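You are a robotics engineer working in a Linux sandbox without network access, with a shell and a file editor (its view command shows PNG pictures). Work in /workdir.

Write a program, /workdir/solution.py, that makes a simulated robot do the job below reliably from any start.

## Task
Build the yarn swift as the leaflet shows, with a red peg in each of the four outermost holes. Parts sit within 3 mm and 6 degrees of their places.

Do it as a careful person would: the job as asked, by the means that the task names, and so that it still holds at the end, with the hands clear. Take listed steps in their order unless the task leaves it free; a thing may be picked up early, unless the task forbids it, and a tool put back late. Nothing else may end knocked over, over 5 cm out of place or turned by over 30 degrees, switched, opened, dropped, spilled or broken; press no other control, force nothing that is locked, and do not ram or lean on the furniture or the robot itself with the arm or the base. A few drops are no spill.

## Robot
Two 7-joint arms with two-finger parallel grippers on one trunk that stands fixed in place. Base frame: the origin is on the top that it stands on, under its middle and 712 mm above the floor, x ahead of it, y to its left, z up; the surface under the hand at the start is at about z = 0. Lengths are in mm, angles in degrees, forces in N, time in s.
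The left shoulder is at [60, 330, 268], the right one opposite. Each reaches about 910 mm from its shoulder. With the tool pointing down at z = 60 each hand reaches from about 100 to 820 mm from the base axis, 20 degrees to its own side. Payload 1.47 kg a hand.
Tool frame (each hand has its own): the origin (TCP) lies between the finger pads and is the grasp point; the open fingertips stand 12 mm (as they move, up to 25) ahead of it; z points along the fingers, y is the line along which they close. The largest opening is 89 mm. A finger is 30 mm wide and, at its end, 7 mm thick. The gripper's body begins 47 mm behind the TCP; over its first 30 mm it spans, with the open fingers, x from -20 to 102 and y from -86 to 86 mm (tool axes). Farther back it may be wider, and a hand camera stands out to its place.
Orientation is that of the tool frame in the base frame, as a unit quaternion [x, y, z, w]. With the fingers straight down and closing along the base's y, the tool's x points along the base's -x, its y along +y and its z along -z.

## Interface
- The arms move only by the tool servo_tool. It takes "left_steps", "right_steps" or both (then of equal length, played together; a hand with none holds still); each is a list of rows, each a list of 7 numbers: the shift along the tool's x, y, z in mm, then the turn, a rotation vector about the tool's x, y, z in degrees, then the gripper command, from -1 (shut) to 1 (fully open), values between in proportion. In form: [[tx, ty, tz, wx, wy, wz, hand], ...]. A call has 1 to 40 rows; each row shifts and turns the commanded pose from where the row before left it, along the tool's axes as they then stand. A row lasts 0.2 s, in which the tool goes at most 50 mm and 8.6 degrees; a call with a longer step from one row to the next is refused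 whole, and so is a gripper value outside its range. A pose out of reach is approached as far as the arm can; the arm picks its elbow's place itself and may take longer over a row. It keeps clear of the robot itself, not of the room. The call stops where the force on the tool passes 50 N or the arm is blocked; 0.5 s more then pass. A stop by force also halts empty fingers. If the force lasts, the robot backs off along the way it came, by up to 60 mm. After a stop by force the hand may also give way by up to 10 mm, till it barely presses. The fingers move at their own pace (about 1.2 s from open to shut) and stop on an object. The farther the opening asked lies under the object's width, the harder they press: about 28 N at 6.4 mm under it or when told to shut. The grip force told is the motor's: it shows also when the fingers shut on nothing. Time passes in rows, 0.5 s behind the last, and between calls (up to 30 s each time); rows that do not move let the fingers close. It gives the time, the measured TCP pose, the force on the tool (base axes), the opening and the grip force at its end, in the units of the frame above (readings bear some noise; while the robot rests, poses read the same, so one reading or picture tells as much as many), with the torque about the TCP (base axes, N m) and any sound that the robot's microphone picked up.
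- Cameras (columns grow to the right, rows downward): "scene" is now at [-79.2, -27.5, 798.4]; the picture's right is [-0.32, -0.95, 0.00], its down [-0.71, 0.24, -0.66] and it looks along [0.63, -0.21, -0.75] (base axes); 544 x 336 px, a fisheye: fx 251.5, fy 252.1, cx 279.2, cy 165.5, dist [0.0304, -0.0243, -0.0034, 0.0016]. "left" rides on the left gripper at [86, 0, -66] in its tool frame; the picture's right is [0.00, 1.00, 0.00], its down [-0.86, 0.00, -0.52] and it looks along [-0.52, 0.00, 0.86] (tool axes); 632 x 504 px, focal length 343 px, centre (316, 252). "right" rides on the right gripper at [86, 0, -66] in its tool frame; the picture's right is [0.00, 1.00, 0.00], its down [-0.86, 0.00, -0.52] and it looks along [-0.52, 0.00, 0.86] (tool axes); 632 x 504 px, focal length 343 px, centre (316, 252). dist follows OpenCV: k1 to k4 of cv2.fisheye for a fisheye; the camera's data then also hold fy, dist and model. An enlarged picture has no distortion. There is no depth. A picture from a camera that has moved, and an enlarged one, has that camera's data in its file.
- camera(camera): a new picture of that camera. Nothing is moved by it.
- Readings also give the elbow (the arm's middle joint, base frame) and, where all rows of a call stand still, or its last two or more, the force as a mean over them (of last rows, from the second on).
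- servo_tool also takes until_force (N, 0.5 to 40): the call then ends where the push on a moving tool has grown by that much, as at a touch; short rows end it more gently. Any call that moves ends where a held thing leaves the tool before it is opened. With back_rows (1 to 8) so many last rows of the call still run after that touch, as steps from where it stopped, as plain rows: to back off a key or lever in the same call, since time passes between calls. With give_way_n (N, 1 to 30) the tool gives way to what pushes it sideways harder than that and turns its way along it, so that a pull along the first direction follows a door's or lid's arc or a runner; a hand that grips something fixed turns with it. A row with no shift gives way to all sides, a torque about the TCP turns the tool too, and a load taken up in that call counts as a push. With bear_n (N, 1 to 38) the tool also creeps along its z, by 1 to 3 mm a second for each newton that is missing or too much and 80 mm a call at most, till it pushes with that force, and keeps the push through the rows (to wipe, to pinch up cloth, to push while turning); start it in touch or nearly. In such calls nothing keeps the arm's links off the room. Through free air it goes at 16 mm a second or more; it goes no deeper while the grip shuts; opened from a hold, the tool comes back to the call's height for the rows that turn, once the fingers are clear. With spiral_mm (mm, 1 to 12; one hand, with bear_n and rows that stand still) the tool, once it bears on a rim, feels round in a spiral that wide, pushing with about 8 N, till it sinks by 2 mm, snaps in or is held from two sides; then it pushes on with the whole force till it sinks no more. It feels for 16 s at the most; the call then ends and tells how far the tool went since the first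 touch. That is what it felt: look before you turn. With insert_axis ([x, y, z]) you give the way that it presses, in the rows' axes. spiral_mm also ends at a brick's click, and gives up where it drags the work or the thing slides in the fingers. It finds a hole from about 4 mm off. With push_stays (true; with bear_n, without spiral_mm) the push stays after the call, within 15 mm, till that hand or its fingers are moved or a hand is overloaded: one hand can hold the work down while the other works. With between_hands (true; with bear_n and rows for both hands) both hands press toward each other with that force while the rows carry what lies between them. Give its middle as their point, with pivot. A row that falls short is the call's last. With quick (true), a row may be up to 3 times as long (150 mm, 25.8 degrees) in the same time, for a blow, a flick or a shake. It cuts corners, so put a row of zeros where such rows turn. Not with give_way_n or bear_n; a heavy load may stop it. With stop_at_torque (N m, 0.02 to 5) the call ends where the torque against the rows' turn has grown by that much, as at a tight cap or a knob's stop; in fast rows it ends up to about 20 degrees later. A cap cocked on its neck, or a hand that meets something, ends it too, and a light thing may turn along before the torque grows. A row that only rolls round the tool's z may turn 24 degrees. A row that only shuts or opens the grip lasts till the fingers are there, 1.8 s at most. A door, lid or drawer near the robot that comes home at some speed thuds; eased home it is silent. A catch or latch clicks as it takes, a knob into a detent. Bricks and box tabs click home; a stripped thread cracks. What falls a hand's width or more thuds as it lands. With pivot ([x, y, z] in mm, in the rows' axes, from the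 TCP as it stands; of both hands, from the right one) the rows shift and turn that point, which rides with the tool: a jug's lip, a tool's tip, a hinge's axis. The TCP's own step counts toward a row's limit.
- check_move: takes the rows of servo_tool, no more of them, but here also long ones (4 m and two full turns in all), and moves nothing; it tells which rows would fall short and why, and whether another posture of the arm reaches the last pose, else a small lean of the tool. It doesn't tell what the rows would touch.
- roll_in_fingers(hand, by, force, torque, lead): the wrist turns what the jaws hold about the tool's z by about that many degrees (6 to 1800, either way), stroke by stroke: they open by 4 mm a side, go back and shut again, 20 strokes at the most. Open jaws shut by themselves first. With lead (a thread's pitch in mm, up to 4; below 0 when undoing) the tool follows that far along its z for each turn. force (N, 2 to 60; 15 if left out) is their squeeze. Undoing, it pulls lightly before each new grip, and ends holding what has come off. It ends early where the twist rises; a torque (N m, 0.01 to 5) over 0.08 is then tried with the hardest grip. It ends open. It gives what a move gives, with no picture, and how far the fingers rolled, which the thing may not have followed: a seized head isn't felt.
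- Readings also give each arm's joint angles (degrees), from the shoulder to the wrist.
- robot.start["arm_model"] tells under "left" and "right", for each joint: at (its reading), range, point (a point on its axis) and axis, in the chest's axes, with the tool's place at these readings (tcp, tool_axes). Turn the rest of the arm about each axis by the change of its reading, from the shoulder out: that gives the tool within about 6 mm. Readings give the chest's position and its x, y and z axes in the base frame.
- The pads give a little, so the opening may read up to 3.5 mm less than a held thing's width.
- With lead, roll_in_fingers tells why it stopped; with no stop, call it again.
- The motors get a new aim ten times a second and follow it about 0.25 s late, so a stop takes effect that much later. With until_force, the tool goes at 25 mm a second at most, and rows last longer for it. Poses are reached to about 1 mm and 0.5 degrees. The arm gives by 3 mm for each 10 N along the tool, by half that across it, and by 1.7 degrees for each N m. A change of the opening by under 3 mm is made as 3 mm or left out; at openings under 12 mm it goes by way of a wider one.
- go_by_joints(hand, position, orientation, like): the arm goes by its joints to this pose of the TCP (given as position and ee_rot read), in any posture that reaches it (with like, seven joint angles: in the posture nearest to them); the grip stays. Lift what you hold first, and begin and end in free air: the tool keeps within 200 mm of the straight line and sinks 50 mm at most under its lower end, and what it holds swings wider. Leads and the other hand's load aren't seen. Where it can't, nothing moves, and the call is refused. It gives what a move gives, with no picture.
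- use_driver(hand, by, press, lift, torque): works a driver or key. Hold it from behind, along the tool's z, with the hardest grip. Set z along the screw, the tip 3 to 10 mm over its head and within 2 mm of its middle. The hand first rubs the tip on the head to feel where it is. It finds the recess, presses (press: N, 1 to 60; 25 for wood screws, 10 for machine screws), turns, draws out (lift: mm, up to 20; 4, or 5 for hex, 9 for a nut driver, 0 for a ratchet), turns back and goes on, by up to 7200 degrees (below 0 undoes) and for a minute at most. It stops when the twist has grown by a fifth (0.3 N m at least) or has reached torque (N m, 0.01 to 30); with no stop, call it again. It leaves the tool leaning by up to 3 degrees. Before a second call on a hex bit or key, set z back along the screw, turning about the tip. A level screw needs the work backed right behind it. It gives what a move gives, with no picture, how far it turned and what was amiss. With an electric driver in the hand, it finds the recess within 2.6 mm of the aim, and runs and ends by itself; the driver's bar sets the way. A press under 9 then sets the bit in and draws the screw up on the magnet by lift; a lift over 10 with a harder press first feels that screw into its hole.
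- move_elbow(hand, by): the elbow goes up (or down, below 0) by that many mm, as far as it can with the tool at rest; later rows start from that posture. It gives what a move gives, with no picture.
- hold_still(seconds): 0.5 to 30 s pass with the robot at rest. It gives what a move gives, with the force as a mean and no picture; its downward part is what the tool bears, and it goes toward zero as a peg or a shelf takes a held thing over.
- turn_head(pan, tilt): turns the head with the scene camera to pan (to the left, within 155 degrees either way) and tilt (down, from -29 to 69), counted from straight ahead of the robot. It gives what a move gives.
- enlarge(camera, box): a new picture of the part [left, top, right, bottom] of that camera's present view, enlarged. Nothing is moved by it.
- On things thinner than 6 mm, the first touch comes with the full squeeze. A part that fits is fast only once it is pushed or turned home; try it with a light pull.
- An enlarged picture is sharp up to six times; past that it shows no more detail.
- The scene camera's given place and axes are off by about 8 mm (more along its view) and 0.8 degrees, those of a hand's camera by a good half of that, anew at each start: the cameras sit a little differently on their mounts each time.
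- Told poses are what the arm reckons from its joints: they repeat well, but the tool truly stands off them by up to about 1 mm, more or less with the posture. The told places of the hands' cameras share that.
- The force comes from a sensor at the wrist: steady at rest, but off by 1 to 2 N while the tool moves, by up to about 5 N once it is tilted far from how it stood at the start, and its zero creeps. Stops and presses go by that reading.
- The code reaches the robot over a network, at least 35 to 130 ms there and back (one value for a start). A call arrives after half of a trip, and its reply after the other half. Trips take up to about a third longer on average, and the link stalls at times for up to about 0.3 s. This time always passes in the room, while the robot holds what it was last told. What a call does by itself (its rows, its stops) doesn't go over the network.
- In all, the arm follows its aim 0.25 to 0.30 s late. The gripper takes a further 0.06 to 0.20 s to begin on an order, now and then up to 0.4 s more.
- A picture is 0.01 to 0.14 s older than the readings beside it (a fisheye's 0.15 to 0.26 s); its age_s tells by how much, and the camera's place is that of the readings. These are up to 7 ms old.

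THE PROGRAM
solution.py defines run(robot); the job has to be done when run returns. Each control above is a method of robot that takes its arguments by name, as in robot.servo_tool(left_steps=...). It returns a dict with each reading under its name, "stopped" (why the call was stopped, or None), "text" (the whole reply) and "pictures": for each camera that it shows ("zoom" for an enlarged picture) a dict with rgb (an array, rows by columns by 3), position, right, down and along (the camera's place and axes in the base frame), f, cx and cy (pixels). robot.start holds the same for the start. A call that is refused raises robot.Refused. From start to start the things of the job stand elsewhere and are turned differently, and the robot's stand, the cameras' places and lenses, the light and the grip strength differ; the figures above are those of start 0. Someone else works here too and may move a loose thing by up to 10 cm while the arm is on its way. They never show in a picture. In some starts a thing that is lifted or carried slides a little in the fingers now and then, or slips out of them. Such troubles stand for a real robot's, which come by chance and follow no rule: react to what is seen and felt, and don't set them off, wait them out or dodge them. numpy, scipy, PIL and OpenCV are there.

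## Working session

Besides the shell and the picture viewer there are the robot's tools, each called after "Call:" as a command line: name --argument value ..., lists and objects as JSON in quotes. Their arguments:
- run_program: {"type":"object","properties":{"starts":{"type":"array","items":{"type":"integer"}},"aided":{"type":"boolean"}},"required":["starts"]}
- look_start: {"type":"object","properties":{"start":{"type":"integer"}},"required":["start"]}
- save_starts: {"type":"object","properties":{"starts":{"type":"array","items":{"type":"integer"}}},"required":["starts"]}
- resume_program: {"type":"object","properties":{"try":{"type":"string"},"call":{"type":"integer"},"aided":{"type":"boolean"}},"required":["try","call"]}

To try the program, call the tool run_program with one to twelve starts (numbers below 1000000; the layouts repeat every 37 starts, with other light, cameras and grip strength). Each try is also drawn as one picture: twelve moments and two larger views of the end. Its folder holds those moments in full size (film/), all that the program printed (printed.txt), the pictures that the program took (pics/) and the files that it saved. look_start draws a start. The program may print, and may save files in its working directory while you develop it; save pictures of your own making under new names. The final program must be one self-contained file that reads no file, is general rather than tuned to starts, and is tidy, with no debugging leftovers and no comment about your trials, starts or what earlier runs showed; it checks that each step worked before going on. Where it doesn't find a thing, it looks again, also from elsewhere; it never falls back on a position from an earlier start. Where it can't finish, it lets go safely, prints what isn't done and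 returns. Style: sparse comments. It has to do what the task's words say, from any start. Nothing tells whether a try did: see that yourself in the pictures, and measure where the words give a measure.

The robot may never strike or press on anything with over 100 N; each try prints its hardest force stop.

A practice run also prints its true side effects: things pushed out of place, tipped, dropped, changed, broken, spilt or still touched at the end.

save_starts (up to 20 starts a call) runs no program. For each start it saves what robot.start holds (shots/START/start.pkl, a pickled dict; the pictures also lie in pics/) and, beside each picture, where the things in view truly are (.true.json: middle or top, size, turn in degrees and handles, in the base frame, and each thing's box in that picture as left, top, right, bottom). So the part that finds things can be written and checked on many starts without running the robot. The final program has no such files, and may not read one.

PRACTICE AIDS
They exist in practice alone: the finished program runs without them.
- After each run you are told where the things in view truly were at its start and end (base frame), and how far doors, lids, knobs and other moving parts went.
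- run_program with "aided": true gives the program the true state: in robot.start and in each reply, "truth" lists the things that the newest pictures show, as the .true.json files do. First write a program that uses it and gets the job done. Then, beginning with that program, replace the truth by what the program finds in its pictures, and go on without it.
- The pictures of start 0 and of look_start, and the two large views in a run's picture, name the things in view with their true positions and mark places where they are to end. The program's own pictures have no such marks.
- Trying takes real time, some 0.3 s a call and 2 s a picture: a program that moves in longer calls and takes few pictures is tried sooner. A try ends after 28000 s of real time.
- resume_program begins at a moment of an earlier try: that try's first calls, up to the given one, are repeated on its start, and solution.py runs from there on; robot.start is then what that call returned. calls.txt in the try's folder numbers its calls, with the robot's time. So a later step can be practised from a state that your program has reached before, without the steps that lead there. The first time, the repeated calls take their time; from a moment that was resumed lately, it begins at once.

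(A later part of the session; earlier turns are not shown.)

```bash
cd /workdir && cat src/f_bench.py
```

```text
# ---------------------------------------------------------------- the bench

FAINT, ENOUGH, SURE = 0.45, 0.58, 0.78  # shares of a shape's edges that the pictures bear out


class Part:
    def __init__(self, name, shape, pose=None):
        self.name, self.shape, self.pose = name, shape, pose

    @property
    def solids(self):
        return [] if self.pose is None else [s.moved(self.pose) for s in self.shape.solids]

    @property
    def centre(self):
        return self.pose[:3, 3]


def level(pose):
    return shift(*pose[:3, 3]) @ turn(z=heading(pose[:, 0]))


class Seat:
    """A place for a part: on which other part, how placed on that, and how far it slides in."""

    def __init__(self, shape, base, offset, depth=0, beside=()):
        self.shape, self.base, self.offset, self.depth = shape, base, offset, depth
        self.beside = list(beside)

    def turned(self, symmetry):
        return Seat(self.shape, self.base, self.offset @ symmetry, self.depth, self.beside)

    @property
    def pose(self):
        if self.base is None:
            return self.offset
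        if self.base.pose is None:
            return None
        pose = level(self.base.pose) @ self.offset
        return lifted(pose, (self.base.pose @ self.offset - pose)[2, 3])

    def is_near(self, part, across=8.0, along=100.0, tilt=20.0):
        if part.shape is not self.shape or part.pose is None or self.pose is None:
            return False
        off = inv(self.pose if self.base is None else self.base.pose @ self.offset) @ part.pose
        upright = abs(off[2, 2]) if self.shape is COLLAR else off[2, 2]
        return norm(off[:2, 3]) < across and abs(off[2, 3]) < along \
            and upright > np.cos(np.radians(tilt))

    def holds(self, part):
        along = 4.0 if self.shape is PEG else 2.5
        tilt = 8.0 if self.shape is TEAL_ARM else 5.0  # a single peg may tip it
        return self.is_near(part, 4.5, along, tilt) and (self.shape.is_round or abs(
            wrap(heading(part.pose[:, 0]) - heading(self.pose[:, 0]), 180)) < 20)

    def leaning(self):
        """Poses of a pin that stands askew here."""
        tip = shift(z=self.shape.half[2])
        return [self.pose @ inv(tip) @ shift(z=tilt / 3) @ turn(z=way) @ turn(x=tilt) @ tip
                for tilt in range(6, 40, 4) for way in range(0, 360, 10)]


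def loose_play(shape):
    """How far a searched pose may be off, in mm and degrees."""
    return 3, 3, 2, 3, 3, 0 if shape.is_round else 2


def is_green(tones):
    return (tones[..., 0] < -0.13) & (tones[..., 1] < -0.05) & (tones[..., 1] > -0.4)


def table_grid(pitch):
    x, y = np.meshgrid(np.arange(0, 520, pitch), np.arange(-1000, 1000, pitch))
    return np.stack([x, y, np.full(x.shape, MAT_TOP)], -1)


def largest_patch(mask):
    mask = cv2.morphologyEx(mask.astype(np.uint8), cv2.MORPH_OPEN, np.ones((3, 3)))
    count, labels = cv2.connectedComponents(cv2.dilate(mask, np.ones((15, 15))))
    return (labels == np.bincount(labels.ravel(), mask.ravel(), count).argmax()) & (mask > 0)


def mat_from_head(robot):
    """Roughly where the green mat lies."""
    grid = table_grid(5)
    for pan in (0, -35, 35):
        robot.turn_head(pan=pan, tilt=62)
        robot.hold_still(seconds=0.5)
        picture = robot.camera(camera="scene")["pictures"]["scene"]
        axes = np.array([picture[k] for k in ("right", "down", "along")])
        rays = (grid - picture["position"]) @ axes.T
        off_axis = np.arctan2(norm(rays[..., :2]), rays[..., 2])[..., None]
        pixels = unit(rays[..., :2]) * off_axis * picture["f"] + (picture["cx"], picture["cy"])
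        rgb = cv2.blur(np.asarray(picture["rgb"], np.float32), (3, 3))
        mat = largest_patch(is_green(log_tones(cv2.remap(rgb, np.float32(pixels), None,
                                                         cv2.INTER_LINEAR))))
        if mat.sum() > 800:
            return grid[mat]
    raise Trouble("the green mat is not in sight")


def mat_in_views(views):
    """The pose that covers most green, and the share of the mat that is seen green there."""
    grid, found = table_grid(4), []
    for yaw in range(-10, 11):
        turned = shift(265) @ turn(z=yaw) @ shift(-265)
        green = np.zeros(grid.shape[:2], bool)
        for view in views:
            pixels = np.float32(view.project(apply(turned, grid)))
            green |= is_green(cv2.remap(view.tones, pixels, None, cv2.INTER_NEAREST))
        share = cv2.blur(cv2.blur(np.float32(green), (71, 191)), (5, 5))
        centre = apply(turned, grid.reshape(-1, 3)[share.argmax()])
        found.append((shift(*centre[:2]) @ turn(z=yaw), share.max()))
    return max(found, key=lambda result: result[1])


class Bench:
    """What is known of the things on the table, and the means to look at them and move there."""

    def __init__(self, robot):
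        self.robot, self.arm, self.held = robot, None, None
        self.parts, self.stack, self.holes = [], [], []
        self.helping = []  # the other hand's solids, while it is over the mat
        self.false_finds = []
        self.most_built = self.setbacks = self.undoings = 0

    def start(self):
        readings = dict(self.robot.start)
        arms = [Arm(self.robot, name, readings) for name in ("left", "right")]
        patch = mat_from_head(self.robot)
        side = np.sign(patch[:, 1].mean())
        self.arm, self.idle = arms if side > 0 else arms[::-1]
        inner_end = side * np.percentile(side * patch[:, 1], 0.5)
        self.board = shift(np.percentile(patch[:, 0], 99) - 138, inner_end + side * 380)
        note('head', self.board[:3, 3])  #D
        self.park_idle_arm(-side)
        self.furnish()
        self.arm.move([lifted(self.arm.pose, max(0, 330 - self.arm.pose[2, 3]))])
        for _ in range(3):
            views = self.survey()
            self.board, share = mat_in_views(views)
            note('mat', untwist(self.board), share)  #D
            self.furnish()
            if share > 0.65 and self.calibrate(views):
                break
        else:
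            raise Trouble("the board could not be measured")
        tones = np.vstack([view.tones[is_green(view.tones)] for view in views])
        self.tint = np.median(tones, 0)
        self.list_parts()
        self.take_stock(views)

    def list_parts(self):
        self.foot = foot = Part("bottom foot", BOTTOM_FOOT, self.board @ JIG)
        self.spindle = Part("spindle", SPINDLE, self.board @ SPINDLE_STAND)
        plain, teal = Part("plain arm", PLAIN_ARM), Part("teal arm", TEAL_ARM)
        self.parts = [foot, Part("cross foot", CROSS_FOOT), self.spindle, Part("collar", COLLAR),
                      plain, teal] + [Part("peg", PEG, self.board @ at) for at in PEG_STANDS]
        self.stack = [Seat(CROSS_FOOT, foot, turn(z=90), 24),
                      Seat(SPINDLE, foot, shift(z=36), 20),
                      Seat(COLLAR, foot, shift(z=23), 68),
                      Seat(PLAIN_ARM, foot, shift(z=ARM_HEIGHT) @ turn(z=45), 46),
                      Seat(TEAL_ARM, plain, turn(z=90), 46)]
        self.holes = [Seat(PEG, bar, shift(side * PEG_HOLES[-1], 0, 40), 15)
                      for bar in (plain, teal) for side in (-1, 1)]

    def park_idle_arm(self, side):
        idle = self.idle
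        outward = np.clip(side * (self.board[1, 3] - idle.base[1]) + 720, 0, 250)
        away = idle.to_polar(idle.pose)
        away[1], away[2] = min(away[1], 480), max(away[2], 300)
        away = idle.from_polar(away)
        azimuth = side * np.degrees(np.arcsin(outward / 300))
        self.parked = idle.from_polar((azimuth, 300, 330, 0, 0, 0))
        idle.move([away] + idle.sweep(away, self.parked)[::2])

    def furnish(self):
        """The things that stay put: table and mat, stands, leaflet, walls, the robot itself."""
        def on_board(solids):
            return [solid.moved(self.board) for solid in solids]

        self.ground = [box((-1500, 1500), (-1500, 1500), (-200, 0))]
        self.ground += on_board([box((-140, 140), (-380, 380), (-100, MAT_TOP))])
        self.stands = [Seat(PEG, None, self.board @ at, 15) for at in PEG_STANDS]
        self.stands.append(Seat(SPINDLE, None, self.board @ SPINDLE_STAND, 22))
        self.blocks = on_board(
            [Solid(shift(*stand[:2, 3], 14), (12, 12, 8)) for stand in PEG_STANDS] +
            [Solid(shift(*SPINDLE_STAND[:2, 3], 17), (13, 13, 11))] +
            [box((-6, 46), (s * 98, s * 117), (6, 16)) for s in (-1, 1)])
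        self.fixtures = on_board([Solid(shift(145) @ turn(y=28) @ shift(8, 0, 152), (8, 213, 152))])
        self.fixtures += [post(-15, 0, 50, (0, 90)), post(-25, 0, 50, (90, 800))]
        self.keep_out = on_board([box((270, 600), (-1500, 1500), (170, 900)),
                                  box((370, 600), (-1500, 1500), (0, 900)),
                                  box((240, 600), (-212, 212), (0, 120)),
                                  box((-600, 600), (890, 1200), (0, 900))])
        self.keep_out.append(post(-10, 0, 61, (0, 95)))
        for x, y, _ in (self.arm.base, self.idle.base):
            self.fixtures += [post(x, y, 63, (0, 12)), post(x, y, 47, (0, 330)),
                              box((x - 150, x), (y - 35, y + 35), (0, 80))]
            self.keep_out += [post(x, y, 69, (0, 330)),
                              box((x - 150, x + 80), (y - 35, y + 35), (34, 90))]
        if self.idle.pose[2, 3] < 400:
            self.keep_out.append(box((-300, 105), (-90, 90), (-500, 15)).moved(self.idle.pose))

    def things(self, *but):
        return self.blocks + [s for part in self.parts if part not in but for s in part.solids]

    def hiding(self, *but):
        return self.things(*but) + self.fixtures + self.helping

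    def obstacles(self, *but):
        return self.things(*but) + self.fixtures + self.keep_out

    def routes(self, start, end, points, solids, floor=0.0):
        """Ways up, round the arm's base and down again, the lowest first."""
        lowest = max(start[2, 3], floor)
        rooms = [solid.distance(apply(start, points)).min() for solid in solids]
        untouched = [solid for solid, room in zip(solids, rooms) if room > 0]
        solids = [solid.grown(min(0, room - 3)) if solid in self.keep_out else solid
                  for solid, room in zip(solids, rooms)]
        for margin, rise in itertools.product((15, 7), (0, 20, 45, 75, 110, 160, 220)):
            a = lifted(start, lowest + rise - start[2, 3])
            b = lifted(end, max(0, lowest + rise - end[2, 3]))
            if not (is_clear(column(start, a[2, 3] - start[2, 3]), points, untouched, 0.0)
                    and is_clear(column(end, b[2, 3] - end[2, 3]), points, solids, 1.0)):
                continue
            for lag, bulge in itertools.product((0, 35, -35), (0, 40, -40, 90, -90, -170)):
                sweep = self.arm.sweep(a, b, bulge, lag)
                steps = np.arange(len(sweep))
                margins = np.minimum(margin, 2 + 5 * np.minimum(steps, steps[::-1]))
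                if is_clear(sweep, points, solids + self.ground, margins) and (
                        bulge == lag == 0 or np.isfinite(max(map(self.arm.strain, sweep[1:-1])))):
                    yield sweep[::2] + [end]

    def free_routes(self, end, opening):
        start = self.arm.pose
        floor = 200 if norm(start[:2, 3] - end[:2, 3]) > 60 else 0
        return self.routes(start, end, hand_points(opening), self.obstacles() + self.helping, floor)

    def travel(self, routes, onward, stride):
        """Takes the first route that the arm can follow and go on from; tells if there is one."""
        for path in itertools.islice(routes, 8):
            if self.arm.can_follow(path, onward):
                self.arm.move(path, stride)
                return True
        note('no way')  #D
        return False

    def go(self, end):
        return (np.isfinite(self.arm.strain(end))
                and self.travel(self.free_routes(end, self.arm.opening), [], 45))

    def ease_shoulder(self):
        """Unwinds a shoulder that heads for its stops, from where the upper arm stands upright."""
        arm, azimuth = self.arm, -55 * np.sign(self.arm.base[1])
        if abs(arm.joints[2]) > 55 and self.go(arm.from_polar((azimuth, 480, 330, 0, 0, 0))):
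            arm.raise_elbow()
            note('unwind', arm.joints)  #D
            for radius in (440, 380):
                arm.unwind(azimuth, radius, 330)
            note('unwound', arm.joints)  #D

    def survey(self, x=115, spin=None, span=330):
        """Views from above along the board; with a spin, from the side."""
        self.ease_shoulder()
        spots = [apply(self.board, (x, y, 330)) for y in np.linspace(-span, span, 3 + span // 200)]
        if self.arm.pose[1, 3] > self.board[1, 3]:
            spots.reverse()
        self.arm.set_fingers(89)
        views = [self.arm.look() for spot in spots
                 if self.go(tool_pose(spot, heading(spot - self.arm.base) + spin if spin else 0))]
        if not views:
            raise Trouble("the hand can't get to where it sees the board")
        return views

    def calibrate(self, far_views):
        """Finds the camera's mount error and the board from the mat's outline and grid."""
        near_views, error = [], self.arm.mount_error
        for y, spin in ((60, 110), (0, 0), (-60, -110)):
            spot = apply(self.board, (40, y, 200))
            if self.go(tool_pose(spot, heading(spot - self.arm.base) + spin)):
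                if not spin:
                    self.arm.raise_elbow()
                near_views.append(self.arm.look())
        all_views = far_views + near_views
        outline = [(MAT_EDGE, np.eye(4)), (BOTTOM_FOOT, JIG)] + [(PEG, p) for p in PEG_STANDS]

        def refine(guess, views, shapes, reaches, sigma=(4, 4, 8, 0.5, 0.5, 0.5, 1, 1, 0, 0, 0, 1)):
            def layout(x):
                error[:] = (guess + x)[:6]
                board = self.board @ twist((guess + x)[6:])
                return [(view, shape, board @ at, ()) for view in views for shape, at in shapes]
            return guess + adjust(layout, sigma, reaches)

        for ahead in (0, -12, 12) if near_views[1:] else ():
            # Seen from all round, the mount error cancels out in the board's mean place.
            x = ahead * np.eye(12)[6]
            x = np.mean([refine(x, [view], outline, (25, 10, 4), (0,) * 6 + (10, 10, 6, 0, 0, 1))
                         for view in near_views], 0)
            x[8] = 0
            x = refine(x, all_views, outline, (16, 8, 4, 1.5))
            x = refine(x, all_views, [(MAT_GRID, np.eye(4))], (1.5, 1.5))
            board = self.board @ twist(x[6:])
            grid, foot = np.transpose([[support([(view, MAT_GRID, board, ())]),
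                                        support([(view, BOTTOM_FOOT, board @ JIG, ())])]
                                       for view in near_views])
            rim = support([(view, MAT_EDGE, board, ()) for view in all_views])
            note('cal', x, untwist(board), grid, foot, '%.2f' % rim)  #D
            if grid.min() > 0.3 and rim > 0.3 and np.median(foot) > FAINT:
                self.board = board
                self.furnish()
                return True
        return False

    def follow_board(self, views):
        """The board lies loose: if it was pushed, all that is on it is looked for further on."""
        board, others = self.board, self.hiding()
        for shape, reaches in ((MAT_EDGE, (20, 8, 3, 1)), (MAT_GRID, (1.5, 1.5))):
            share, motion = fit([(shape, board, others)], views, board, (6, 6, 0, 0, 0, 1), reaches)
            board = motion @ board
        note('board', '%.2f' % share, moved(self.board, board))  #D
        if share > 0.35:
            for part in self.parts:
                if part.pose is not None:
                    part.pose = board @ inv(self.board) @ part.pose
            self.board = board
            self.furnish()

    def fits(self, part, guesses, views, sigma=None, pivot=None):
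        """The support and the pose found near each guess, the best first."""
        shape, others = part.shape, self.hiding(part)
        sigma = sigma or ((3, 3, 1.5, 1.5, 1.5, 0) if shape.is_round else (3, 3, 1.5, 0.7, 1, 2))
        found = []
        for guess in guesses:
            share, motion = fit([(shape, guess, others)], views,
                                guess if pivot is None else pivot, sigma)
            found.append((share, motion @ guess))
        return sorted(found, key=lambda result: -result[0])

    def locate(self, part, guesses, views, sigma=None, pivot=None, least=ENOUGH):
        """Takes the pose near the guesses that the views bear out best; gives its support, or 0."""
        for share, pose in self.fits(part, guesses, views, sigma, pivot)[:1]:
            note('locate' if share > least else 'MISS', part.name, [v.id for v in views], len(guesses), '%.2f' % share, moved(guesses[0] if part.pose is None else part.pose, pose), truth(part, pose))  #D
            if share > least:
                part.pose = pose
                return share
        return 0.0

    def track(self, part, views):
        return part.pose is not None and self.locate(part, [part.pose], views)

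    def inspect(self, part, guess, far_views):
        """Looks from near by, if the hand gets there, whether a part lies as guessed."""
        arm, centre, views = self.arm, guess[:3, 3], []
        offset = (centre - arm.base) * (1, 1, 0)
        x, y, _ = arm.base + unit(offset) * np.clip(norm(offset), 220, 620)
        for aside, spin in itertools.product((0, 100), (45, -45, 0, 110, -110)):
            spot = np.array([min(x + aside, self.board[0, 3] + 115), y, 200])
            if len(views) < 2 and self.go(tool_pose(spot, heading(spot - arm.base) + spin)):
                views.append(arm.zoom(arm.look(), centre, part.shape.half.max() + 25))
        return self.locate(part, [guess, guess @ turn(x=180)], views or far_views,
                           loose_play(part.shape), least=0.68)

    def find(self, part, views):
        """Searches the views for a part: first where it belongs, then however it may lie."""
        shape = part.shape
        seats = [seat for seat in self.stack + self.holes + self.stands
                 if seat.shape is shape and seat.pose is not None
                 and not any(map(seat.is_near, self.parts))]
        yaws = range(-15, 16, 3) if shape is PLAIN_ARM else (0,)
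        if self.locate(part, [seat.pose @ turn(z=yaw) for seat in seats for yaw in yaws], views):
            return
        twins = [solid for other in self.parts if other.shape.colour == shape.colour
                 for solid in other.solids]
        evidence = [Evidence(view, shape.colour, self.tint, self.things(), self.fixtures + twins)
                    for view in views]
        corners = np.array([(-90, -650), (600, 650)]) + (0, self.board[1, 3])
        guesses = search(shape, evidence, lying(shape, evidence, *corners))
        if shape is PEG:
            guesses += search(shape, evidence, [pose for seat in seats for pose in seat.leaning()])
        if shape is not COLLAR:
            guesses += [guess @ turn(x=180) for guess in guesses]
        if shape is SPINDLE:
            guesses += search_by_top(shape, evidence, *corners)
        bearers = self.hiding() + self.ground
        found = [(share, pose) for share, pose in self.fits(part, guesses, views, loose_play(shape))
                 if share > 0.35 and not is_clear([pose], shape.body, bearers, 8)
                 and is_clear([pose], np.zeros((1, 3)), self.keep_out, -10)]
        for _ in range(min(3, len(found))):
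            share, pose = max(((share - self.doubt(shape, pose), pose) for share, pose in found),
                              key=lambda result: result[0])
            note('find', part.name, len(guesses), '%.2f' % share, truth(part, pose))  #D
            if share > SURE and shape is not SPINDLE:
                part.pose = pose
            if part.pose is not None or share < 0.2 or self.inspect(part, pose, views):
                return
            self.false_finds.append((shape, pose))

    def doubt(self, shape, pose):
        return 0.3 * any(other is shape and norm(place[:3, 3] - pose[:3, 3]) < 8
                         for other, place in self.false_finds)

    def forget(self, part):
        self.false_finds.append((part.shape, part.pose))
        part.pose = None

    def is_mounted(self, part):
        """Whether a part is on the hub, or stands in a hole or a stand, however badly."""
        return norm((part.centre - self.foot.centre)[:2]) < 8 or any(
            seat.is_near(part, 30, 20, 42) for seat in self.holes + self.stands)

    def is_filled(self, seat):
        return any(seat.holds(part) for part in self.parts if part is not self.held)

    def steps_done(self):
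        return max((n for n, seat in enumerate(self.stack, 1) if self.is_filled(seat)), default=0)

    def built_parts(self):
        pegs = [part for part in self.parts
                if part is not self.held and any(hole.holds(part) for hole in self.holes)]
        return self.parts[:self.steps_done() + 1] + pegs

    def pegs_in(self, bar):
        return [peg for peg in self.built_parts()[6:]
                if abs(apply(inv(bar.pose), peg.centre)[1]) < 30]

    def loose_parts(self):
        built = self.built_parts()
        return [part for part in self.parts if part not in built]

    def take_stock(self, views):
        """Measures all parts anew. Those built in under the arms may be hidden, but can't leave."""
        self.follow_board(views)
        done = self.steps_done()
        captive = self.parts[:min(done + 1, 4)] if done else []
        lost = [part for part in self.parts if not self.track(part, views) and part not in captive]
        for part in lost:
            part.pose = None
        for part in lost:
            self.find(part, views)
```

```bash
cd /workdir && cat src/g_handle.py
```

```text
# ---------------------------------------------------------------- handling

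HOVER = 30
RESTING = 1.3  # a gap under a peg's shoulder that can't be told from none
FINGER_ROOM = ((24, 8), (12, 6), (12, 3), (7, 1.5))  # spare opening and margin, the best first

Plan = namedtuple("Plan", "grip width spare way_out seat")


def is_upright(pose):
    return abs(pose[2, 2]) > 0.7


def grips(shape, pose):
    """Ways to hold a shape as it lies: cost, tool pose and the width between the fingers."""
    axes, leans, rolls = pose[:3, :3], (0, 15, 30, -15, -30), (0,)

    def pinch(origin, along, yaw, pitch, width, depth):
        corner = np.clip(pitch / 3, -15, 15)
        rise = (15 - abs(corner)) * abs(np.sin(np.radians(pitch)))
        return (origin @ tool_pose((along, 0, rise - depth), yaw, pitch)
                @ shift(-corner, 0, -finger_reach(width)))

    if shape.is_round and abs(axes[2, 2]) > 0.5:
        origin = pose @ turn(x=0 if axes[2, 2] > 0 else 180)
        width = 2 * shape.half[0]
        for yaw, pitch in itertools.product(range(0, 360, 15), leans):
            if shape is COLLAR:
                yield abs(pitch) / 8, pinch(origin, 0, yaw, pitch, width, 7), width
            else:
                yield abs(pitch) / 8, origin @ tool_pose((0, 0, 33), yaw, pitch), width
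        if abs(axes[2, 2]) > 0.9:
            return
    if shape.is_round:
        along, across = axes[:, 2], unit(np.cross(UP, axes[:, 2]))
        width, height = 2 * shape.half[0], shape.half[0]
        spots = (0,) if shape is COLLAR else (26, *range(-40, 47, 12))
        leans, gaps, rolls = leans + (45, -45), (1.5, height - 2.5), (0, 15, -15)
    else:
        k = 1 if abs(axes[2, 1]) < abs(axes[2, 2]) else 2
        along, across = axes[:, 0], axes[:, k] * np.sign(np.cross(axes[:, 0], axes[:, k])[2])
        width, height = 2 * shape.half[k], shape.half[3 - k]
        spots = [side * (shape.half[1] + d) for d in range(23, int(0.7 * shape.half[0]), 15)
                 for side in (-1, 1)]
        gaps = (2.5, 6, height)
    origin = frame(np.column_stack([along, across, np.cross(along, across)]), pose[:3, 3])
    for spot, yaw, pitch, gap in itertools.product(spots, (0, 180), leans, gaps):
        if shape is PEG:
            width = 2 * np.interp(spot + np.arange(-15, 16), *shape.profile.T[::-1]).max()
        depth = min(height - gaps[0], height - gap + abs(pitch) / 12)
        for roll in rolls if gap == gaps[-1] else (0,):
            yield (abs(pitch) / 6 + abs(roll) / 4 + abs(abs(spot) - abs(spots[0])) / 8 + gap / 2,
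                   pinch(origin @ turn(x=roll), spot, yaw, pitch, width, depth), width)


def alike(shape):
    """The turns after which a shape looks the same."""
    flips = (0, 180) if shape is COLLAR else (0,)
    return [turn(z=spin) @ turn(x=flip)
            for spin in range(0, 360, 15 if shape.is_round else 180) for flip in flips]


class Handler(Bench):
    """Takes parts and puts them into seats."""

    def load(self, part, grip, width, sag=15):
        """The hand and the part in it, also where it would be after sliding down."""
        body = apply(inv(grip), part.shape.body)
        return np.vstack([hand_points(width), body, body[::3] + sag * Z])

    def puts(self, grip, seats):
        """For a grip: cost and seat of each way round in which the part can be put down."""
        for rank, seat in enumerate(seats):
            pose = seat.pose
            for symmetry in alike(seat.shape):
                put = pose @ symmetry @ grip
                if angle(put[:3, 2], -UP) < 33 and abs(put[2, 1]) < 0.15:
                    cost = rank / 2 + self.arm.strain(put) + 20 * abs(put[2, 1])
                    if np.isfinite(cost):
                        yield cost, seat.turned(symmetry)

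    def has_room(self, part, seat, grip, width, margin=5.0):
        way, hand = column(seat.pose @ grip, seat.depth + HOVER), hand_points(width + 7 + margin)
        return (is_clear(way, hand, self.things(part) + self.ground + seat.beside, 0.5)
                and is_clear(way, hand, self.fixtures + self.keep_out, margin))

    def way_out(self, part, pick, width):
        """Shifts that free a part: upward, and aside first if anything is over it."""
        body, load = part.shape.body, self.load(part, inv(part.pose) @ pick, width, 0)
        things, fixed = self.things(part), self.fixtures + self.keep_out
        rise = 25 + next((z for z in range(5, 120, 5)
                          if is_clear([lifted(part.pose, z)], body, things + self.ground, 2)), 5)
        if self.is_mounted(part):
            out = shift(*part.pose[:3, 2] * part.pose[2, 2] * 15)
            return [out, lifted(out, rise - 15)]
        up = column(lifted(pick, 10), 150)
        if is_clear(up, load, fixed, 5) and is_clear(up, load, things, -1.5):
            return [shift(z=rise)]
        for margin, distance, slope, spare, direction in itertools.product(
                (1, -2), (15, 30, 60, 100), (0, 0.6), (3, 0), range(0, 360, 30)):
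            aside = apply(turn(z=direction), (1, 0, slope)) * distance
            slide = [shift(*aside * t + 4 * UP) @ pick for t in np.linspace(0.3, 1, 6)]
            if (is_clear(slide, load, things + fixed, margin + spare)
                    and is_clear(column(lifted(slide[-1], 10), 150), load, things + fixed, 5)
                    and np.isfinite(self.arm.strain(slide[-1]))):
                return [shift(z=4), shift(*aside + 4 * UP), shift(*aside + rise * UP)]
        return None

    def jitter(self):
        """A chance cost that keeps a choice which fails from being made over and over."""
        return 3 * max(0, self.setbacks - 1) * RANDOM.random()

    def picks(self, part, pose):
        """Cost, tool pose, width and spare opening of each grip that has room if a part lies so."""
        solids = self.obstacles(part) + self.helping
        for cost, pick, width in grips(part.shape, pose):
            cost += self.arm.strain(pick) + self.jitter()
            if np.isfinite(cost) and is_clear([pick], hand_points(width), self.ground + solids, 0):
                way_in = [backed(pick, distance) for distance in range(0, 81, 16)]
                for cramp, (spare, margin) in enumerate(FINGER_ROOM):
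                    hand = hand_points(width + spare)
                    if (is_clear([pick], hand, self.ground, 0)
                            and is_clear(way_in, hand, solids, margin)):
                        yield cost + 1.5 * cramp, pick, width, spare
                        break

    def plan(self, part, seats):
        """A grip and a seat such that the arm can take the part and put it there."""
        arm, picks, options = self.arm, list(self.picks(part, part.pose)), []
        for n, (cost, pick, _, _) in enumerate(picks):
            grip, spin = inv(part.pose) @ pick, arm.to_polar(pick)[3]
            for put_cost, seat in self.puts(grip, seats):
                spinning = abs(arm.to_polar(seat.pose @ grip)[3] - spin) / 150
                options.append((cost + put_cost + spinning, n, seat))
        failures = np.zeros(len(picks))
        for _, n, seat in sorted(options, key=lambda option: option[0]):
            _, pick, width, spare = picks[n]
            grip = inv(part.pose) @ pick
            if failures[n] >= 4 or not self.has_room(part, seat, grip, width):
                continue
            way_out = self.way_out(part, pick, width)
            approach = way_out and next(self.free_routes(backed(pick, 80), width + spare), None)
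            carry = approach and next(self.routes(
                way_out[-1] @ pick, lifted(seat.pose @ grip, seat.depth + HOVER),
                self.load(part, grip, width), self.obstacles(part)), None)
            if carry and arm.can_follow(approach, [pick], carry, [seat.pose @ grip]):
                note('plan', part.name, '%.1f' % picks[n][0], failures.sum(), spare, way_out[-1][:3, 3], arm.to_polar(pick), arm.to_polar(seat.pose @ grip), 'z %.0f' % carry[0][2, 3])  #D
                return Plan(grip, width, spare, way_out, seat)
            failures[n] += 1 if approach and arm.can_follow(approach, [pick]) else 4
            if np.count_nonzero(failures) > 30:
                break
        note('no plan', part.name, len(picks), len(options), failures.sum())  #D
        return None

    def take(self, part, plan):
        arm, views = self.arm, []
        arm.set_fingers(plan.width + plan.spare)
        if not self.go(backed(part.pose @ plan.grip, 80)):
            raise Trouble(f"there is no way to the {part.name}")
        doubtful = not part.shape.is_round or part.shape is SPINDLE and not is_upright(part.pose)
        for distance in (40, 0):
            views.append(arm.look())
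            views.append(arm.zoom(views[-1], part.centre, 55))
            if not (self.locate(part, [part.pose], views)
                    and support([(views[-2], part.shape, part.pose, self.hiding(part))]) > 0.5
                    or self.helping):
                self.forget(part)
                raise Trouble(f"the {part.name} isn't where it was seen")
            pick, top = part.pose @ plan.grip, part.pose[:, 2]
            if doubtful and not distance and not self.helping:
                self.locate(part, [part.pose, part.pose @ turn(x=180)], views[1::2])
                if top @ part.pose[:, 2] < 0:
                    raise Trouble(f"the {part.name} lies the other way up")
            arm.move([backed(pick, distance + 38), backed(pick, distance)], stride=5, touch=6)
            if arm.pose[2, 3] > pick[2, 3] + distance + 3:
                raise Trouble(f"the fingers met something above the {part.name}")
        arm.shut(plan.width)
        note('shut', arm.opening, plan.width, moved(part.pose @ plan.grip, arm.pose))  #D
        self.held, self.width, self.in_hand = part, arm.opening, inv(arm.pose) @ part.pose
        self.in_hand[1, 3] = 0
        self.dismiss_helper()
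        way_out = [step @ arm.pose for step in plan.way_out]
        if any(hole.is_near(part, 30, 20, 42) for hole in self.holes):
            arm.move(way_out[:1], stride=1)
        arm.move(way_out, stride=10)
        self.close_look(None, apply(arm.pose, self.in_hand[:3, 3]))

    def is_holding(self):
        return self.held is not None and self.arm.opening > self.width - 8

    def measure_held(self, views):
        """Sees how the part sits in the fingers, in which it may have slid or swung."""
        part, tool = self.held, self.arm.pose
        if not self.is_holding():
            raise Trouble(f"the {part.name} slipped out of the fingers")
        pads = tool @ shift(z=finger_reach(self.width) - 10)
        play = 1.5 if part.shape.is_round else 0.4
        sigma = (3, 0.5, 3, play, 4, play)
        part.pose = tool @ self.in_hand
        slid = [shift(z=-drop) @ pads @ turn(y=swing) @ inv(pads) @ part.pose
                for drop in (0, 7, 14, 21, 28, -7) for swing in range(-28, 29, 7)]
        unmoved = support([(view, part.shape, part.pose, self.hiding(part)) for view in views])
        # The spindle mirrors what is near it, so only a clearly better fit means that it moved.
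        least = max(ENOUGH, unmoved + (0.07 if part.shape is SPINDLE else -0.02))
        share = self.locate(part, [part.pose], views, sigma, pads, least) or unmoved
        if share < SURE and not (self.locate(part, slid + [part.pose], views, sigma, pads, least)
                                 or share > ENOUGH):
            raise Trouble(f"the {part.name} can't be made out in the fingers")
        self.in_hand = inv(tool) @ part.pose

    def measure_swift(self, base, views):
        """Measures the feet, then the arms, which turn and rock; tells whether the base is seen."""
        built = self.built_parts()
        stages = [(built[:2], built, (1, 1, 0.5, 0, 0, 0.1 if built[4:] else 0.3)),
                  (built[4:], built[4:], (1.5, 1.5, 0.3, 1, 1, 1.5))]
        for bar in sorted(built[4:6], key=lambda bar: bar is base) if built[5:] else ():
            group = [bar] + self.pegs_in(bar)
            stages.append((group, group, (0.5, 0.5, 0.3, 0.5, 2, 1)))
        for group, movers, sigma in stages:
            if group:
                items = [(part.shape, part.pose, self.hiding(part)) for part in group]
                share, motion = fit(items, views, level(group[0].pose), sigma)
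                note('swift', group[0].name, len(group), '%.2f' % share, moved(group[0].pose, motion @ group[0].pose), truth(group[0], motion @ group[0].pose))  #D
                for part in movers if share > ENOUGH else ():
                    part.pose = motion @ part.pose
        return share > FAINT

    def close_look(self, base, point):
        """Measures the held part and its base in the same pictures; tells if the base was seen."""
        view = self.arm.look()
        views = [view, self.arm.zoom(view, point, 55)]
        self.measure_held(views)
        return base is None or self.measure_swift(base, views)

    def carry(self, seat):
        part, grip = self.held, inv(self.in_hand)
        return self.travel(self.routes(self.arm.pose, lifted(seat.pose @ grip, seat.depth + HOVER),
                                       self.load(part, grip, self.width), self.obstacles(part)),
                           [seat.pose @ grip], 30)

    def align(self, seat):
        """Brings the held part to just above the mouth of its seat."""
        part, arm = self.held, self.arm
        bottom = -Z * part.shape.half[2]
        for attempt in range(9):
            if not self.close_look(seat.base, apply(seat.pose, bottom) + UP * (seat.depth + 15)):
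                raise Trouble("the swift isn't as it was seen")
            goal = lifted(seat.pose, seat.depth + 4)
            if seat.base and part.shape in THREADED:
                goal[:2, 3] = apply(self.spindle.pose, Z * SPINDLE.half[2])[:2]
            error = apply(goal, bottom) - apply(part.pose, bottom)
            askew = norm(untwist(goal @ inv(part.pose))[3:])
            note('align', error, '%.1f' % askew)  #D
            if norm(error[:2]) < 0.5 + 0.1 * attempt and abs(error[2]) < 1.5 and askew < 1.2:
                return
            if not self.has_room(part, seat, inv(self.in_hand), self.width, 0):
                raise Trouble(f"the {part.name} sits too far askew in the fingers")
            target = goal @ inv(self.in_hand)
            if arm.move([lifted(target, max(6, -error[2])), target], stride=4, touch=8):
                arm.move([lifted(arm.pose, 15)], stride=8)
        raise Trouble(f"the {part.name} can't be lined up")

    def shoulder_gap(self, seat):
        """How far a peg has still to go into its hole; infinite unless it is straight in it."""
        peg = self.held
        if not self.close_look(seat.base, seat.pose[:3, 3] - 20 * UP):
            return np.inf
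        eye, mouth = apply(inv(peg.pose), [(self.arm.pose @ CAMERA_MOUNT)[:3, 3], apply(
            seat.base.pose @ seat.offset, PEG_SHOULDER * Z)])
        # A second measure of the mouth: where the line of sight to it meets the peg's axis.
        sight = mouth - eye
        met = eye - sight * (eye[:2] @ sight[:2]) / (sight[:2] @ sight[:2])
        gap = PEG_SHOULDER - (met[2] + mouth[2]) / 2
        note('gap %.1f (%.1f) z %.1f miss %.1f off %.1f' % (gap, PEG_SHOULDER - met[2], peg.centre[2], norm(met[:2]), norm(mouth[:2])), truth(peg, peg.pose))  #D
        is_in = norm(met[:2]) < 1.4 and norm(mouth[:2]) < 2.5 and gap < seat.depth - 2
        return gap if is_in and angle(peg.pose[:3, 2], UP) < 2.2 else np.inf

    def drop_to(self, height):
        """How far the held part's middle is above a height."""
        return (self.arm.pose @ self.in_hand)[2, 3] - height

    def zigzag(self, seat, start, end, inward=0.0):
        """Takes the held peg from one height to another, swaying so that its arm doesn't cling."""
        drops = self.drop_to(np.linspace(start, end, max(5, int(abs(end - start) / 0.3))))
        left = np.arange(len(drops))[::-1]
        sways = np.minimum(1.6, 0.35 * left) * (-1) ** left - inward * (1 - left / left[0]) ** 2
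        outward = seat.base.pose[:3, 0] * np.sign(seat.offset[0, 3])
        self.arm.move([shift(*sway * outward - drop * UP) @ self.arm.pose
                       for sway, drop in zip(sways, drops)], 1.5, touch=5)

    def gap_at(self, seat, height):
        for tolerance in (0.3, 0.5, 0.6, 0.7):
            if abs(self.drop_to(height)) > tolerance:
                self.arm.move([lifted(self.arm.pose, -0.85 * self.drop_to(height))], 1.5, touch=5)
        return self.shoulder_gap(seat)

    def settle(self, seat, resting):
        """Lowers an entered peg in stages; tells whether its shoulder came to rest on the arm."""
        rest, before = self.true_place(seat)[2, 3] - 0.35, -np.inf
        for rock in (TEAL_ROCK, 0, -TEAL_ROCK) if seat.base.shape is TEAL_ARM else (0, -0.8):
            gap = self.gap_at(seat, rest + rock)
            if resting < gap < np.inf and not rock:
                self.zigzag(seat, rest + 0.5, rest)
                gap = self.gap_at(seat, rest)
            if gap == np.inf:
                break
            now = self.held.centre[2] - gap
            if before - now > 1.4:  # the arm gave way, and may want to come back up
                if self.gap_at(seat, before + 0.5) < resting + 0.3:
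                    return True
                gap = self.gap_at(seat, rest + rock)
            if gap < resting - rock / 4:
                return True
            before = now
        return False

    def lower_peg(self, seat, resting):
        """Works a peg into its hole until its shoulder just rests, or else out again.

        The arms tip at the least push, and if they rock they throw the pegs out.
        """
        mouth = seat.pose[2, 3] + seat.depth
        # Drawn outward by its first peg, the teal arm would slip off the collar's rim.
        is_first = seat.base.shape is TEAL_ARM and not any(map(self.is_filled, self.holes[2:]))
        excess = norm((seat.pose[:3, 3] - self.foot.centre)[:2]) - PEG_HOLES[-1]
        self.zigzag(seat, mouth + 2, mouth - 6, is_first * np.clip(excess + 0.3, 0, 1))
        if self.shoulder_gap(seat) < np.inf:
            self.straighten(seat)
            if self.settle(seat, resting):
                return True
        self.zigzag(seat, self.held.centre[2], mouth + 1)
        return False

    def lower(self, seat, attempt):
        """Lowers the held part until it rests; tells whether it went into its seat."""
        part, arm = self.held, self.arm
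        if seat.base and part.shape is PEG:
            return self.lower_peg(seat, RESTING + 0.4 * attempt)
        end = shift(*self.true_place(seat)[:3, 3] - 1.5 * UP - part.centre) @ arm.pose
        touched = arm.move([end], stride=2, touch=5)
        for way in (X, -X, Y, -Y, 2 * X, -2 * X, 2 * Y, -2 * Y):
            left = arm.pose[2, 3] - end[2, 3]
            if not touched or left < 3.5 or not seat.depth:
                break
            aside = shift(*seat.pose[:3, :3] @ way * 0.8) @ end
            touched = arm.move([lifted(aside, left), lifted(aside, left - 3), end], 2, touch=7)
        self.close_look(seat.base, seat.pose[:3, 3] - UP * part.shape.half[2] / 2)
        note('lowered', touched, arm.pose[:3, 3] - end[:3, 3], untwist(inv(seat.pose) @ part.pose))  #D
        return seat.is_near(part, 4, 5)

    def true_place(self, seat):
        """A seat's pose if the spindle stands straight and the arms lie as in the leaflet."""
        if seat.base is None:
            return seat.pose
        hub = lifted(level(self.foot.pose), JIG[2, 3] - self.foot.centre[2])
        yaw = 45 * round(heading((inv(hub) @ seat.base.pose)[:, 0]) / 45)
        return hub @ shift(z=ARM_HEIGHT * (seat.base is not self.foot)) @ turn(z=yaw) @ seat.offset

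    def straighten(self, seat):
        """Draws the entered part, and with it the spindle and the arms, over its true place."""
        part, arm, hub = self.held, self.arm, self.foot.centre
        is_last = self.loose_parts() == [part]
        slack = 6 if part.shape is PEG and not is_last else 1
        for _ in range(3):
            place, rotor = self.true_place(seat), self.built_parts()[4:]
            error = (place[:3, 3] - part.centre) * (1, 1, 0)
            swing = 0 if part.shape.is_round else heading((place @ inv(level(part.pose)))[:, 0])
            path = [shift(*error) @ swung(part.centre, swing) @ arm.pose]
            for bar in rotor[:2] if is_last else ():
                lag = wrap(heading(bar.pose[:, 0]) - heading(self.stack[3].pose[:, 0]), 90)
                note('lag', bar.name, '%.2f' % lag)  #D
                if bar is not seat.base and abs(lag) > 0.5:
                    path.insert(0, swung(hub, -np.sign(lag) * LAP_PLAY) @ path[0])
            note('straighten', error, '%.2f' % swing)  #D
            if norm(error) < slack and abs(swing) < 0.3 and len(path) == 1 or not is_clear(
                    path, hand_points(self.width + 12), self.fixtures + self.keep_out, 1):
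                return
            arm.move(path, stride=1.5, touch=4)
            if norm(error) > 4 and part.shape is PEG:
                swing = heading(place[:3, 3] - hub) - heading(part.centre - hub)
            for other in rotor if abs(swing) > LAP_PLAY else ():
                other.pose = swung(hub, swing) @ other.pose
            self.close_look(seat.base, place[:3, 3])

    def release(self):
        part, self.held = self.held, None
        self.arm.set_fingers(self.arm.opening + 12)
        self.arm.move([lifted(self.arm.pose, 60)], stride=15)
        return part

    def insert(self, seat):
        """Puts the part that hovers over its seat into it, and sees that it stays there."""
        part, arm = self.held, self.arm
        for attempt in range(3):
            self.align(seat)
            above = lifted(arm.pose, 5)
            if self.lower(seat, attempt):
                break
            arm.move([above], stride=2)
        else:
            raise Trouble(f"the {part.name} doesn't go in")
        if seat.base and part.shape in THREADED:
            self.straighten(seat)
        self.release()
        view = arm.look()
        views = [view, arm.zoom(view, part.centre, 60)]
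        if seat.base:
            self.measure_swift(seat.base, views)
        if not self.locate(part, [seat.pose], views):
            part.pose = None
            raise Trouble(f"the {part.name} isn't where it was put")
        if seat.base and part.shape in (COLLAR, PLAIN_ARM):
            self.track(self.spindle, views)

    def fetch(self, part, plan):
        self.take(part, plan)
        if not self.carry(plan.seat):
            raise Trouble(f"there is no way for the {part.name}")

    def transfer(self, part, seats):
        """Moves a part into one of the seats; tells whether there was a way to try."""
        plan = self.plan(part, seats)
        if plan:
            self.fetch(part, plan)
            self.insert(plan.seat)
            self.arm.raise_elbow()
        return plan is not None

    def drags(self, part):
        """Paths on which a corner of the shut fingers draws a part to where it has more grips."""
        shape, solids = part.shape, self.obstacles(part) + self.ground
        body, slides = apply(part.pose, shape.body), []
        for way, distance in itertools.product(range(0, 360, 15), (30, 70, 140)):
            slide = [shift(*apply(turn(z=way), X) * d) for d in range(0, distance + 1, 10)]
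            if is_clear(slide[1:], body, solids, -3):
                count = len(list(itertools.islice(self.picks(part, slide[-1] @ part.pose), 30)))
                if count > 1:
                    slides.append((distance / 30 - count / 6 + self.jitter(), slide))
        for _, slide in sorted(slides, key=lambda option: option[0]):
            for pitch, spot, yaw in itertools.product((30, -30), (0, 0.5, -0.5), range(0, 360, 20)):
                top = apply(part.pose, shape.axis * shape.half * spot)
                top[2] = body[norm((body - top)[:, :2]) < 12, 2].max()
                press = tool_pose(top, yaw, pitch) @ shift(-pitch / 2, 0, -finger_reach(0))
                path = column(press, 80)[::-1] + [step @ press for step in slide]
                path += column(path[-1], 80)
                if (max(map(self.arm.strain, (press, path[-1]))) < 8
                        and is_clear(path, hand_points(0), solids, 1.5)):
                    yield path

    def drag(self, part):
        """Draws a part out of a corner; tells whether there was a way to try."""
        arm = self.arm
        for path in itertools.islice(self.drags(part), 0, 40, 4):
            arm.set_fingers(0)
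            if self.travel(self.free_routes(path[0], 0), path, 45):
                note('drag', part.name, arm.to_polar(path[0]), moved(path[0], path[-1]))  #D
                if arm.move([lifted(path[0], -50), lifted(path[0], -86)], stride=3, touch=4):
                    pressing = lifted(arm.pose, -1.5)
                    arm.move([pressing, path[-1] @ inv(path[0]) @ pressing], stride=4, touch=14)
                arm.move([lifted(arm.pose, 80)], stride=15)
                self.take_stock(self.survey())
                return True
        return False

    def station(self, roll=0, radius=555, height=230, lean=90):
        """Where the other hand holds a part: level, and pointing along the mat."""
        azimuth = -65 * np.sign(self.idle.base[1])
        return self.idle.from_polar((azimuth, radius, height, 0, 0, -lean)) @ turn(z=roll)

    def helper_path(self):
        midway = self.station(0, 400, 300, 45)
        return (self.idle.sweep(self.parked, midway)[::2]
                + self.idle.sweep(midway, self.station(0, 510))[::2])

    def dismiss_helper(self):
        if self.helping:
            helper, self.helping = self.idle, []
            helper.set_fingers(50)
            helper.move([helper.pose @ shift(z=-45)], stride=15)
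            helper.move(self.helper_path()[::-1])

    def hand_over(self, seat, before, after):
        """Gives the hovering part to the other hand, which then rolls it over."""
        part, arm, helper = self.held, self.arm, self.idle
        self.close_look(None, seat.pose[:3, 3] + HOVER * UP)
        if not self.has_room(part, seat, inv(self.in_hand), self.width, 0):
            raise Trouble(f"the {part.name} sits too far askew in the fingers")
        arm.move([seat.pose @ inv(self.in_hand)], stride=10)
        self.helping = hand_solids(self.station(after), 25)
        helper.set_fingers(50)
        helper.move(self.helper_path() + [self.station(before, 510)])
        helper.move([self.station(before)], stride=5, touch=10)
        helper.shut(2 * part.shape.half.min())
        self.release()
        arm.move([lifted(arm.pose, 70)])
        helper.move([self.station(0), self.station(after)])
        part.pose = self.station(after) @ inv(self.station(before)) @ seat.pose

    def turn_over(self, part):
        """Leaves a part right way up in the other hand; tells whether there was a way to try."""
        is_pin = part.shape in (PEG, SPINDLE)
        upright = level(self.station() @ turn(y=-90)) @ (
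            shift(12, 0, 28) if is_pin else shift(part.shape.half[0] - 10))
        for before, after in itertools.permutations((0, 90, -90), 2):
            if part.shape is not COLLAR and is_pin == (after == 0):
                offered = self.station(before) @ inv(self.station(after)) @ upright
                plan = self.plan(part, [Seat(part.shape, None, offered, 0,
                                             hand_solids(self.station(before), 50))])
                if plan:
                    self.fetch(part, plan)
                    self.hand_over(plan.seat, before, after)
                    return True
        return False
```

```bash
cd /workdir && cat src/h_job.py src/z_run.py; cat build.py; ls dev
```

```text
# ---------------------------------------------------------------- the job

class Job(Handler):
    def open_seats(self):
        """The seats that are to be filled next.

        The teal arm gets both its pegs first. A lone peg would tip an end that rests low.
        """
        done, pegs = self.steps_done(), self.stands[0].pose[:3, 3]
        if done < len(self.stack):
            return [self.stack[done]]
        holes = [hole for hole in self.holes if not self.is_filled(hole)]
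        holes = [hole for hole in holes if hole.base is holes[-1].base]
        firm = [hole for hole in holes if hole.base.pose[2, 0] * hole.offset[0, 3] > -TEAL_ROCK / 2]
        return sorted(firm or holes, key=lambda hole: -norm(hole.pose[:3, 3] - pegs))

    def room_for(self, seat):
        """The space that has to be free for a seat; for a bar, down to the mat."""
        pose = seat.pose if seat.base is self.foot or self.steps_done() > 3 else (
            self.stack[3].pose @ seat.offset)
        l, w, h = seat.shape.half
        return box((-l, l), (-w, w), (-h + 8 if seat.shape.is_round else -60, 100)).moved(pose)

    def free_stands(self, part):
        return [stand for stand in self.stands if stand.shape is part.shape
                and not any(stand.is_near(other) for other in self.parts if other is not self.held)]

    def free_spots(self, part):
        """Seats where a part can lie out of the way with the same side up, the best first."""
        shape, up = part.shape, part.pose[2, :3]
        if shape in (PEG, SPINDLE) and is_upright(part.pose):
            return self.free_stands(part)
        if shape.is_round:
            rest = turn(y=0 if is_upright(part.pose) else 90)
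        else:
            rest = turn(x=90 * round(heading(up[::-1]) / 90))
        body = apply(rest, shape.body)
        places = np.array([shift(x, y) @ turn(z=yaw) for x in range(-110, 111, 22)
                           for y in range(-520, 521, 26) for yaw in range(0, 360, 30)])
        points = apply(places, body[::len(body) // 50 | 1])
        over_mat = (np.abs(points[..., :2]) < (150, 390)).all(-1).mean(1)
        places[:, 2, 3] = MAT_TOP * (over_mat > 0) - body[:, 2].min()
        poses = self.board @ places @ rest
        points = apply(poses, shape.body[::len(body) // 50 | 1])
        taken = self.obstacles(part) + [self.room_for(seat) for seat in self.stack]
        room = np.min([solid.distance(points).min(1) for solid in taken], 0)
        reach = norm(poses[:, :3, 3] - self.arm.base)
        scores = (np.minimum(room, 70 if shape.is_round else 45)
                  - norm(poses[:, :3, 3] - part.centre) / 25
                  - np.maximum(0, np.maximum(240 - reach, reach - 600)) / 2)
        scores[(room < 10) | (over_mat > 0) & (over_mat < 0.8)] = -np.inf
        spots = []
        while len(spots) < 16 and np.isfinite(scores.max()):
            best = scores.argmax()
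            spots.append(Seat(shape, None, poses[best]))
            scores[norm(points - points[best]).max(1) < 50] = -np.inf
        return spots

    def set_aside(self, part):
        note('set aside', part.name)  #D
        return self.transfer(part, self.free_spots(part))

    def clear_round(self, solids, margin, but):
        """Sets aside a loose part that lies within the margin of the solids, if there is one."""
        return any(self.set_aside(other) for other in self.loose_parts()
                   if other is not but and other.pose is not None
                   and not self.is_mounted(other)
                   and not is_clear([other.pose], other.shape.body, solids, margin))

    def uncover(self, part):
        """Takes off the pegs and the arms to get at a part that was seen under them before."""
        def is_under(pose):
            room = [self.room_for(seat) for seat in self.stack[3:]]
            return pose[2, 3] < 48 and not is_clear([pose], part.shape.body, room, 90)

        bars = self.built_parts()[4:6]
        seen = any(shape is part.shape and is_under(pose) for shape, pose in self.false_finds)
        if not (bars and seen and self.undoings < 2 and (part.pose is None or is_under(part.pose))):
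            return False
        print(f"Taking the arms off again to get at a {part.name}")
        self.undoings += 1
        self.most_built, self.setbacks, self.false_finds = 0, 0, []
        if all(map(self.set_aside, sum(sorted(map(self.pegs_in, bars), key=len), []))):
            while bars and self.set_aside(bars.pop()):
                self.take_stock(self.survey())
                if part.pose is not None and (self.set_aside(part) or self.drag(part)):
                    break
        return True

    def hunt(self, part):
        """Looks for a part from other sides, and beyond the ends of the board."""
        for x, spin, span in ((115, None, 600), (-10, 75, 450), (-10, -75, 450), (115, None, 250)):
            self.take_stock(self.survey(x, spin, span))
            if part.pose is not None:
                return True
        return False

    def fill(self, seats):
        """Does one thing toward filling one of the seats; tells whether there was any to do."""
        def urgency(part):
            return (part.pose is None, not any(seat.is_near(part) for seat in seats),
                    any(stand.is_near(part) for stand in self.stands))

        self.ease_shoulder()
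        wanted = [part for part in self.loose_parts() if part.shape is seats[0].shape]
        for part in sorted(wanted, key=urgency):
            note('=====', part.name)  #D
            if part.pose is None:
                return self.hunt(part) or self.uncover(part)
            room = [self.room_for(seats[0])]
            if (self.clear_round(room, 4, part)
                    or self.transfer(part, seats)
                    or self.turn_over(part) and (self.transfer(part, seats) or self.set_aside(part))
                    or self.clear_round(part.solids, 40, part)
                    or self.clear_round(room, 30, part)
                    or self.set_aside(part)
                    or self.drag(part)
                    or self.uncover(part)):
                return True
            if not self.doubt(part.shape, part.pose):
                self.forget(part)
                return True
        return False

    def set_down(self):
        """Puts the held part back in a stand or on a free spot."""
        self.close_look(None, apply(self.arm.pose, self.in_hand[:3, 3]))
        part, grip = self.held, inv(self.in_hand)
        for _, seat in sorted(self.puts(grip, self.free_spots(part)), key=lambda put: put[0])[:60]:
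            if self.has_room(part, seat, grip, self.width) and self.carry(seat):
                return self.insert(seat)

    def free_hand(self):
        """Lets go of whatever is held, gently, and takes the hand up."""
        arm = self.arm
        with suppress(Trouble):
            self.dismiss_helper()
        with suppress(Trouble):
            if self.is_holding():
                self.set_down()
        with suppress(Trouble):
            if self.is_holding():
                arm.move([lifted(arm.pose, 25 - arm.pose[2, 3])], stride=4, touch=3)
        self.held = None
        if arm.grip_command == -1:
            arm.set_fingers(arm.opening + 12)
        for _ in range(2):
            with suppress(Trouble):
                arm.move([lifted(arm.pose, max(0, 220 - arm.pose[2, 3]))], stride=20)
                arm.raise_elbow()
                return

    def look_again(self):
        for x in (115, 80, 20):
            self.free_hand()
            with suppress(Trouble):
                return self.take_stock(self.survey(x))
        raise Trouble("the board can't be looked over")

    def build(self):
        """Works until a fresh look shows all seats filled, or nothing more can be tried."""
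        fresh = True
        while self.setbacks < 10:
            seats = self.open_seats()
            if len(self.built_parts()) > self.most_built:
                self.most_built, self.setbacks = len(self.built_parts()), 0
            else:
                self.setbacks += 1
            try:
                if seats and self.fill(seats):
                    fresh = False
                    continue
                if fresh:
                    return
            except Trouble as trouble:
                print(f"Looking again: {trouble}")
                note('TROUBLE', trouble)  #D
            self.look_again()
            fresh = True
        raise Trouble("too many attempts have failed")

    def undone(self):
        return [part.name for part in self.loose_parts()] if self.parts else ["all parts"]


def run(robot):
    job = Job(robot)
    try:
        job.start()
        job.build()
        missing = job.undone()
    except (Trouble, robot.Refused) as trouble:
        print(f"Stopped: {trouble}")
        if job.parts:
            job.free_hand()
        missing = job.undone() + ["the last check"]
    print(f"Not done: {', '.join(missing)}." if missing else "The yarn swift is built.")
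import glob,sys,os
src=''.join(open(f).read() for f in sorted(glob.glob('/workdir/src/[a-z]_*.py')))
if 'final' in sys.argv:
    src=''.join(l for l in src.splitlines(True) if not l.rstrip().endswith('#D'))
else:
    for a in sys.argv[1:]: src+=open(a).read()
    src+=open('/workdir/dev/recorder.py').read()
compile(src,'solution.py','exec')
open('/workdir/solution.py','w').write(src); print(len(src.splitlines()),'lines')
brd.py
cal1.py
calset.py
caltest.py
caltest2.py
col.py
common.py
dim.py
dim2.py
ed.py
err.py
final_044.py
final_049.py
final_056.py
final_058.py
final_067.py
first.py
gap.py
j2.py
joints.py
lying.pkl
lying.pkl2
mini.py
mkstate.py
o1.py
p.py
probe.py
probe2.py
q.py
r.py
recorder.py
rel.py
rel2.py
rel3.py
show.py
spin.py
spin2.py
spin3.py
spin4.py
state.py
t_127.py
t_cal.py
t_drag.py
t_lin.py
t_pick.py
t_search.py
tilt.py
tr.py
v.py
wo.py
x_cycle.py
x_drop.py
x_first.py
x_flip.py
x_hand.py
x_joint.py
x_k.py
x_low.py
x_over.py
x_rub.py
x_snap.py
x_tilt.py
x_under.py
```

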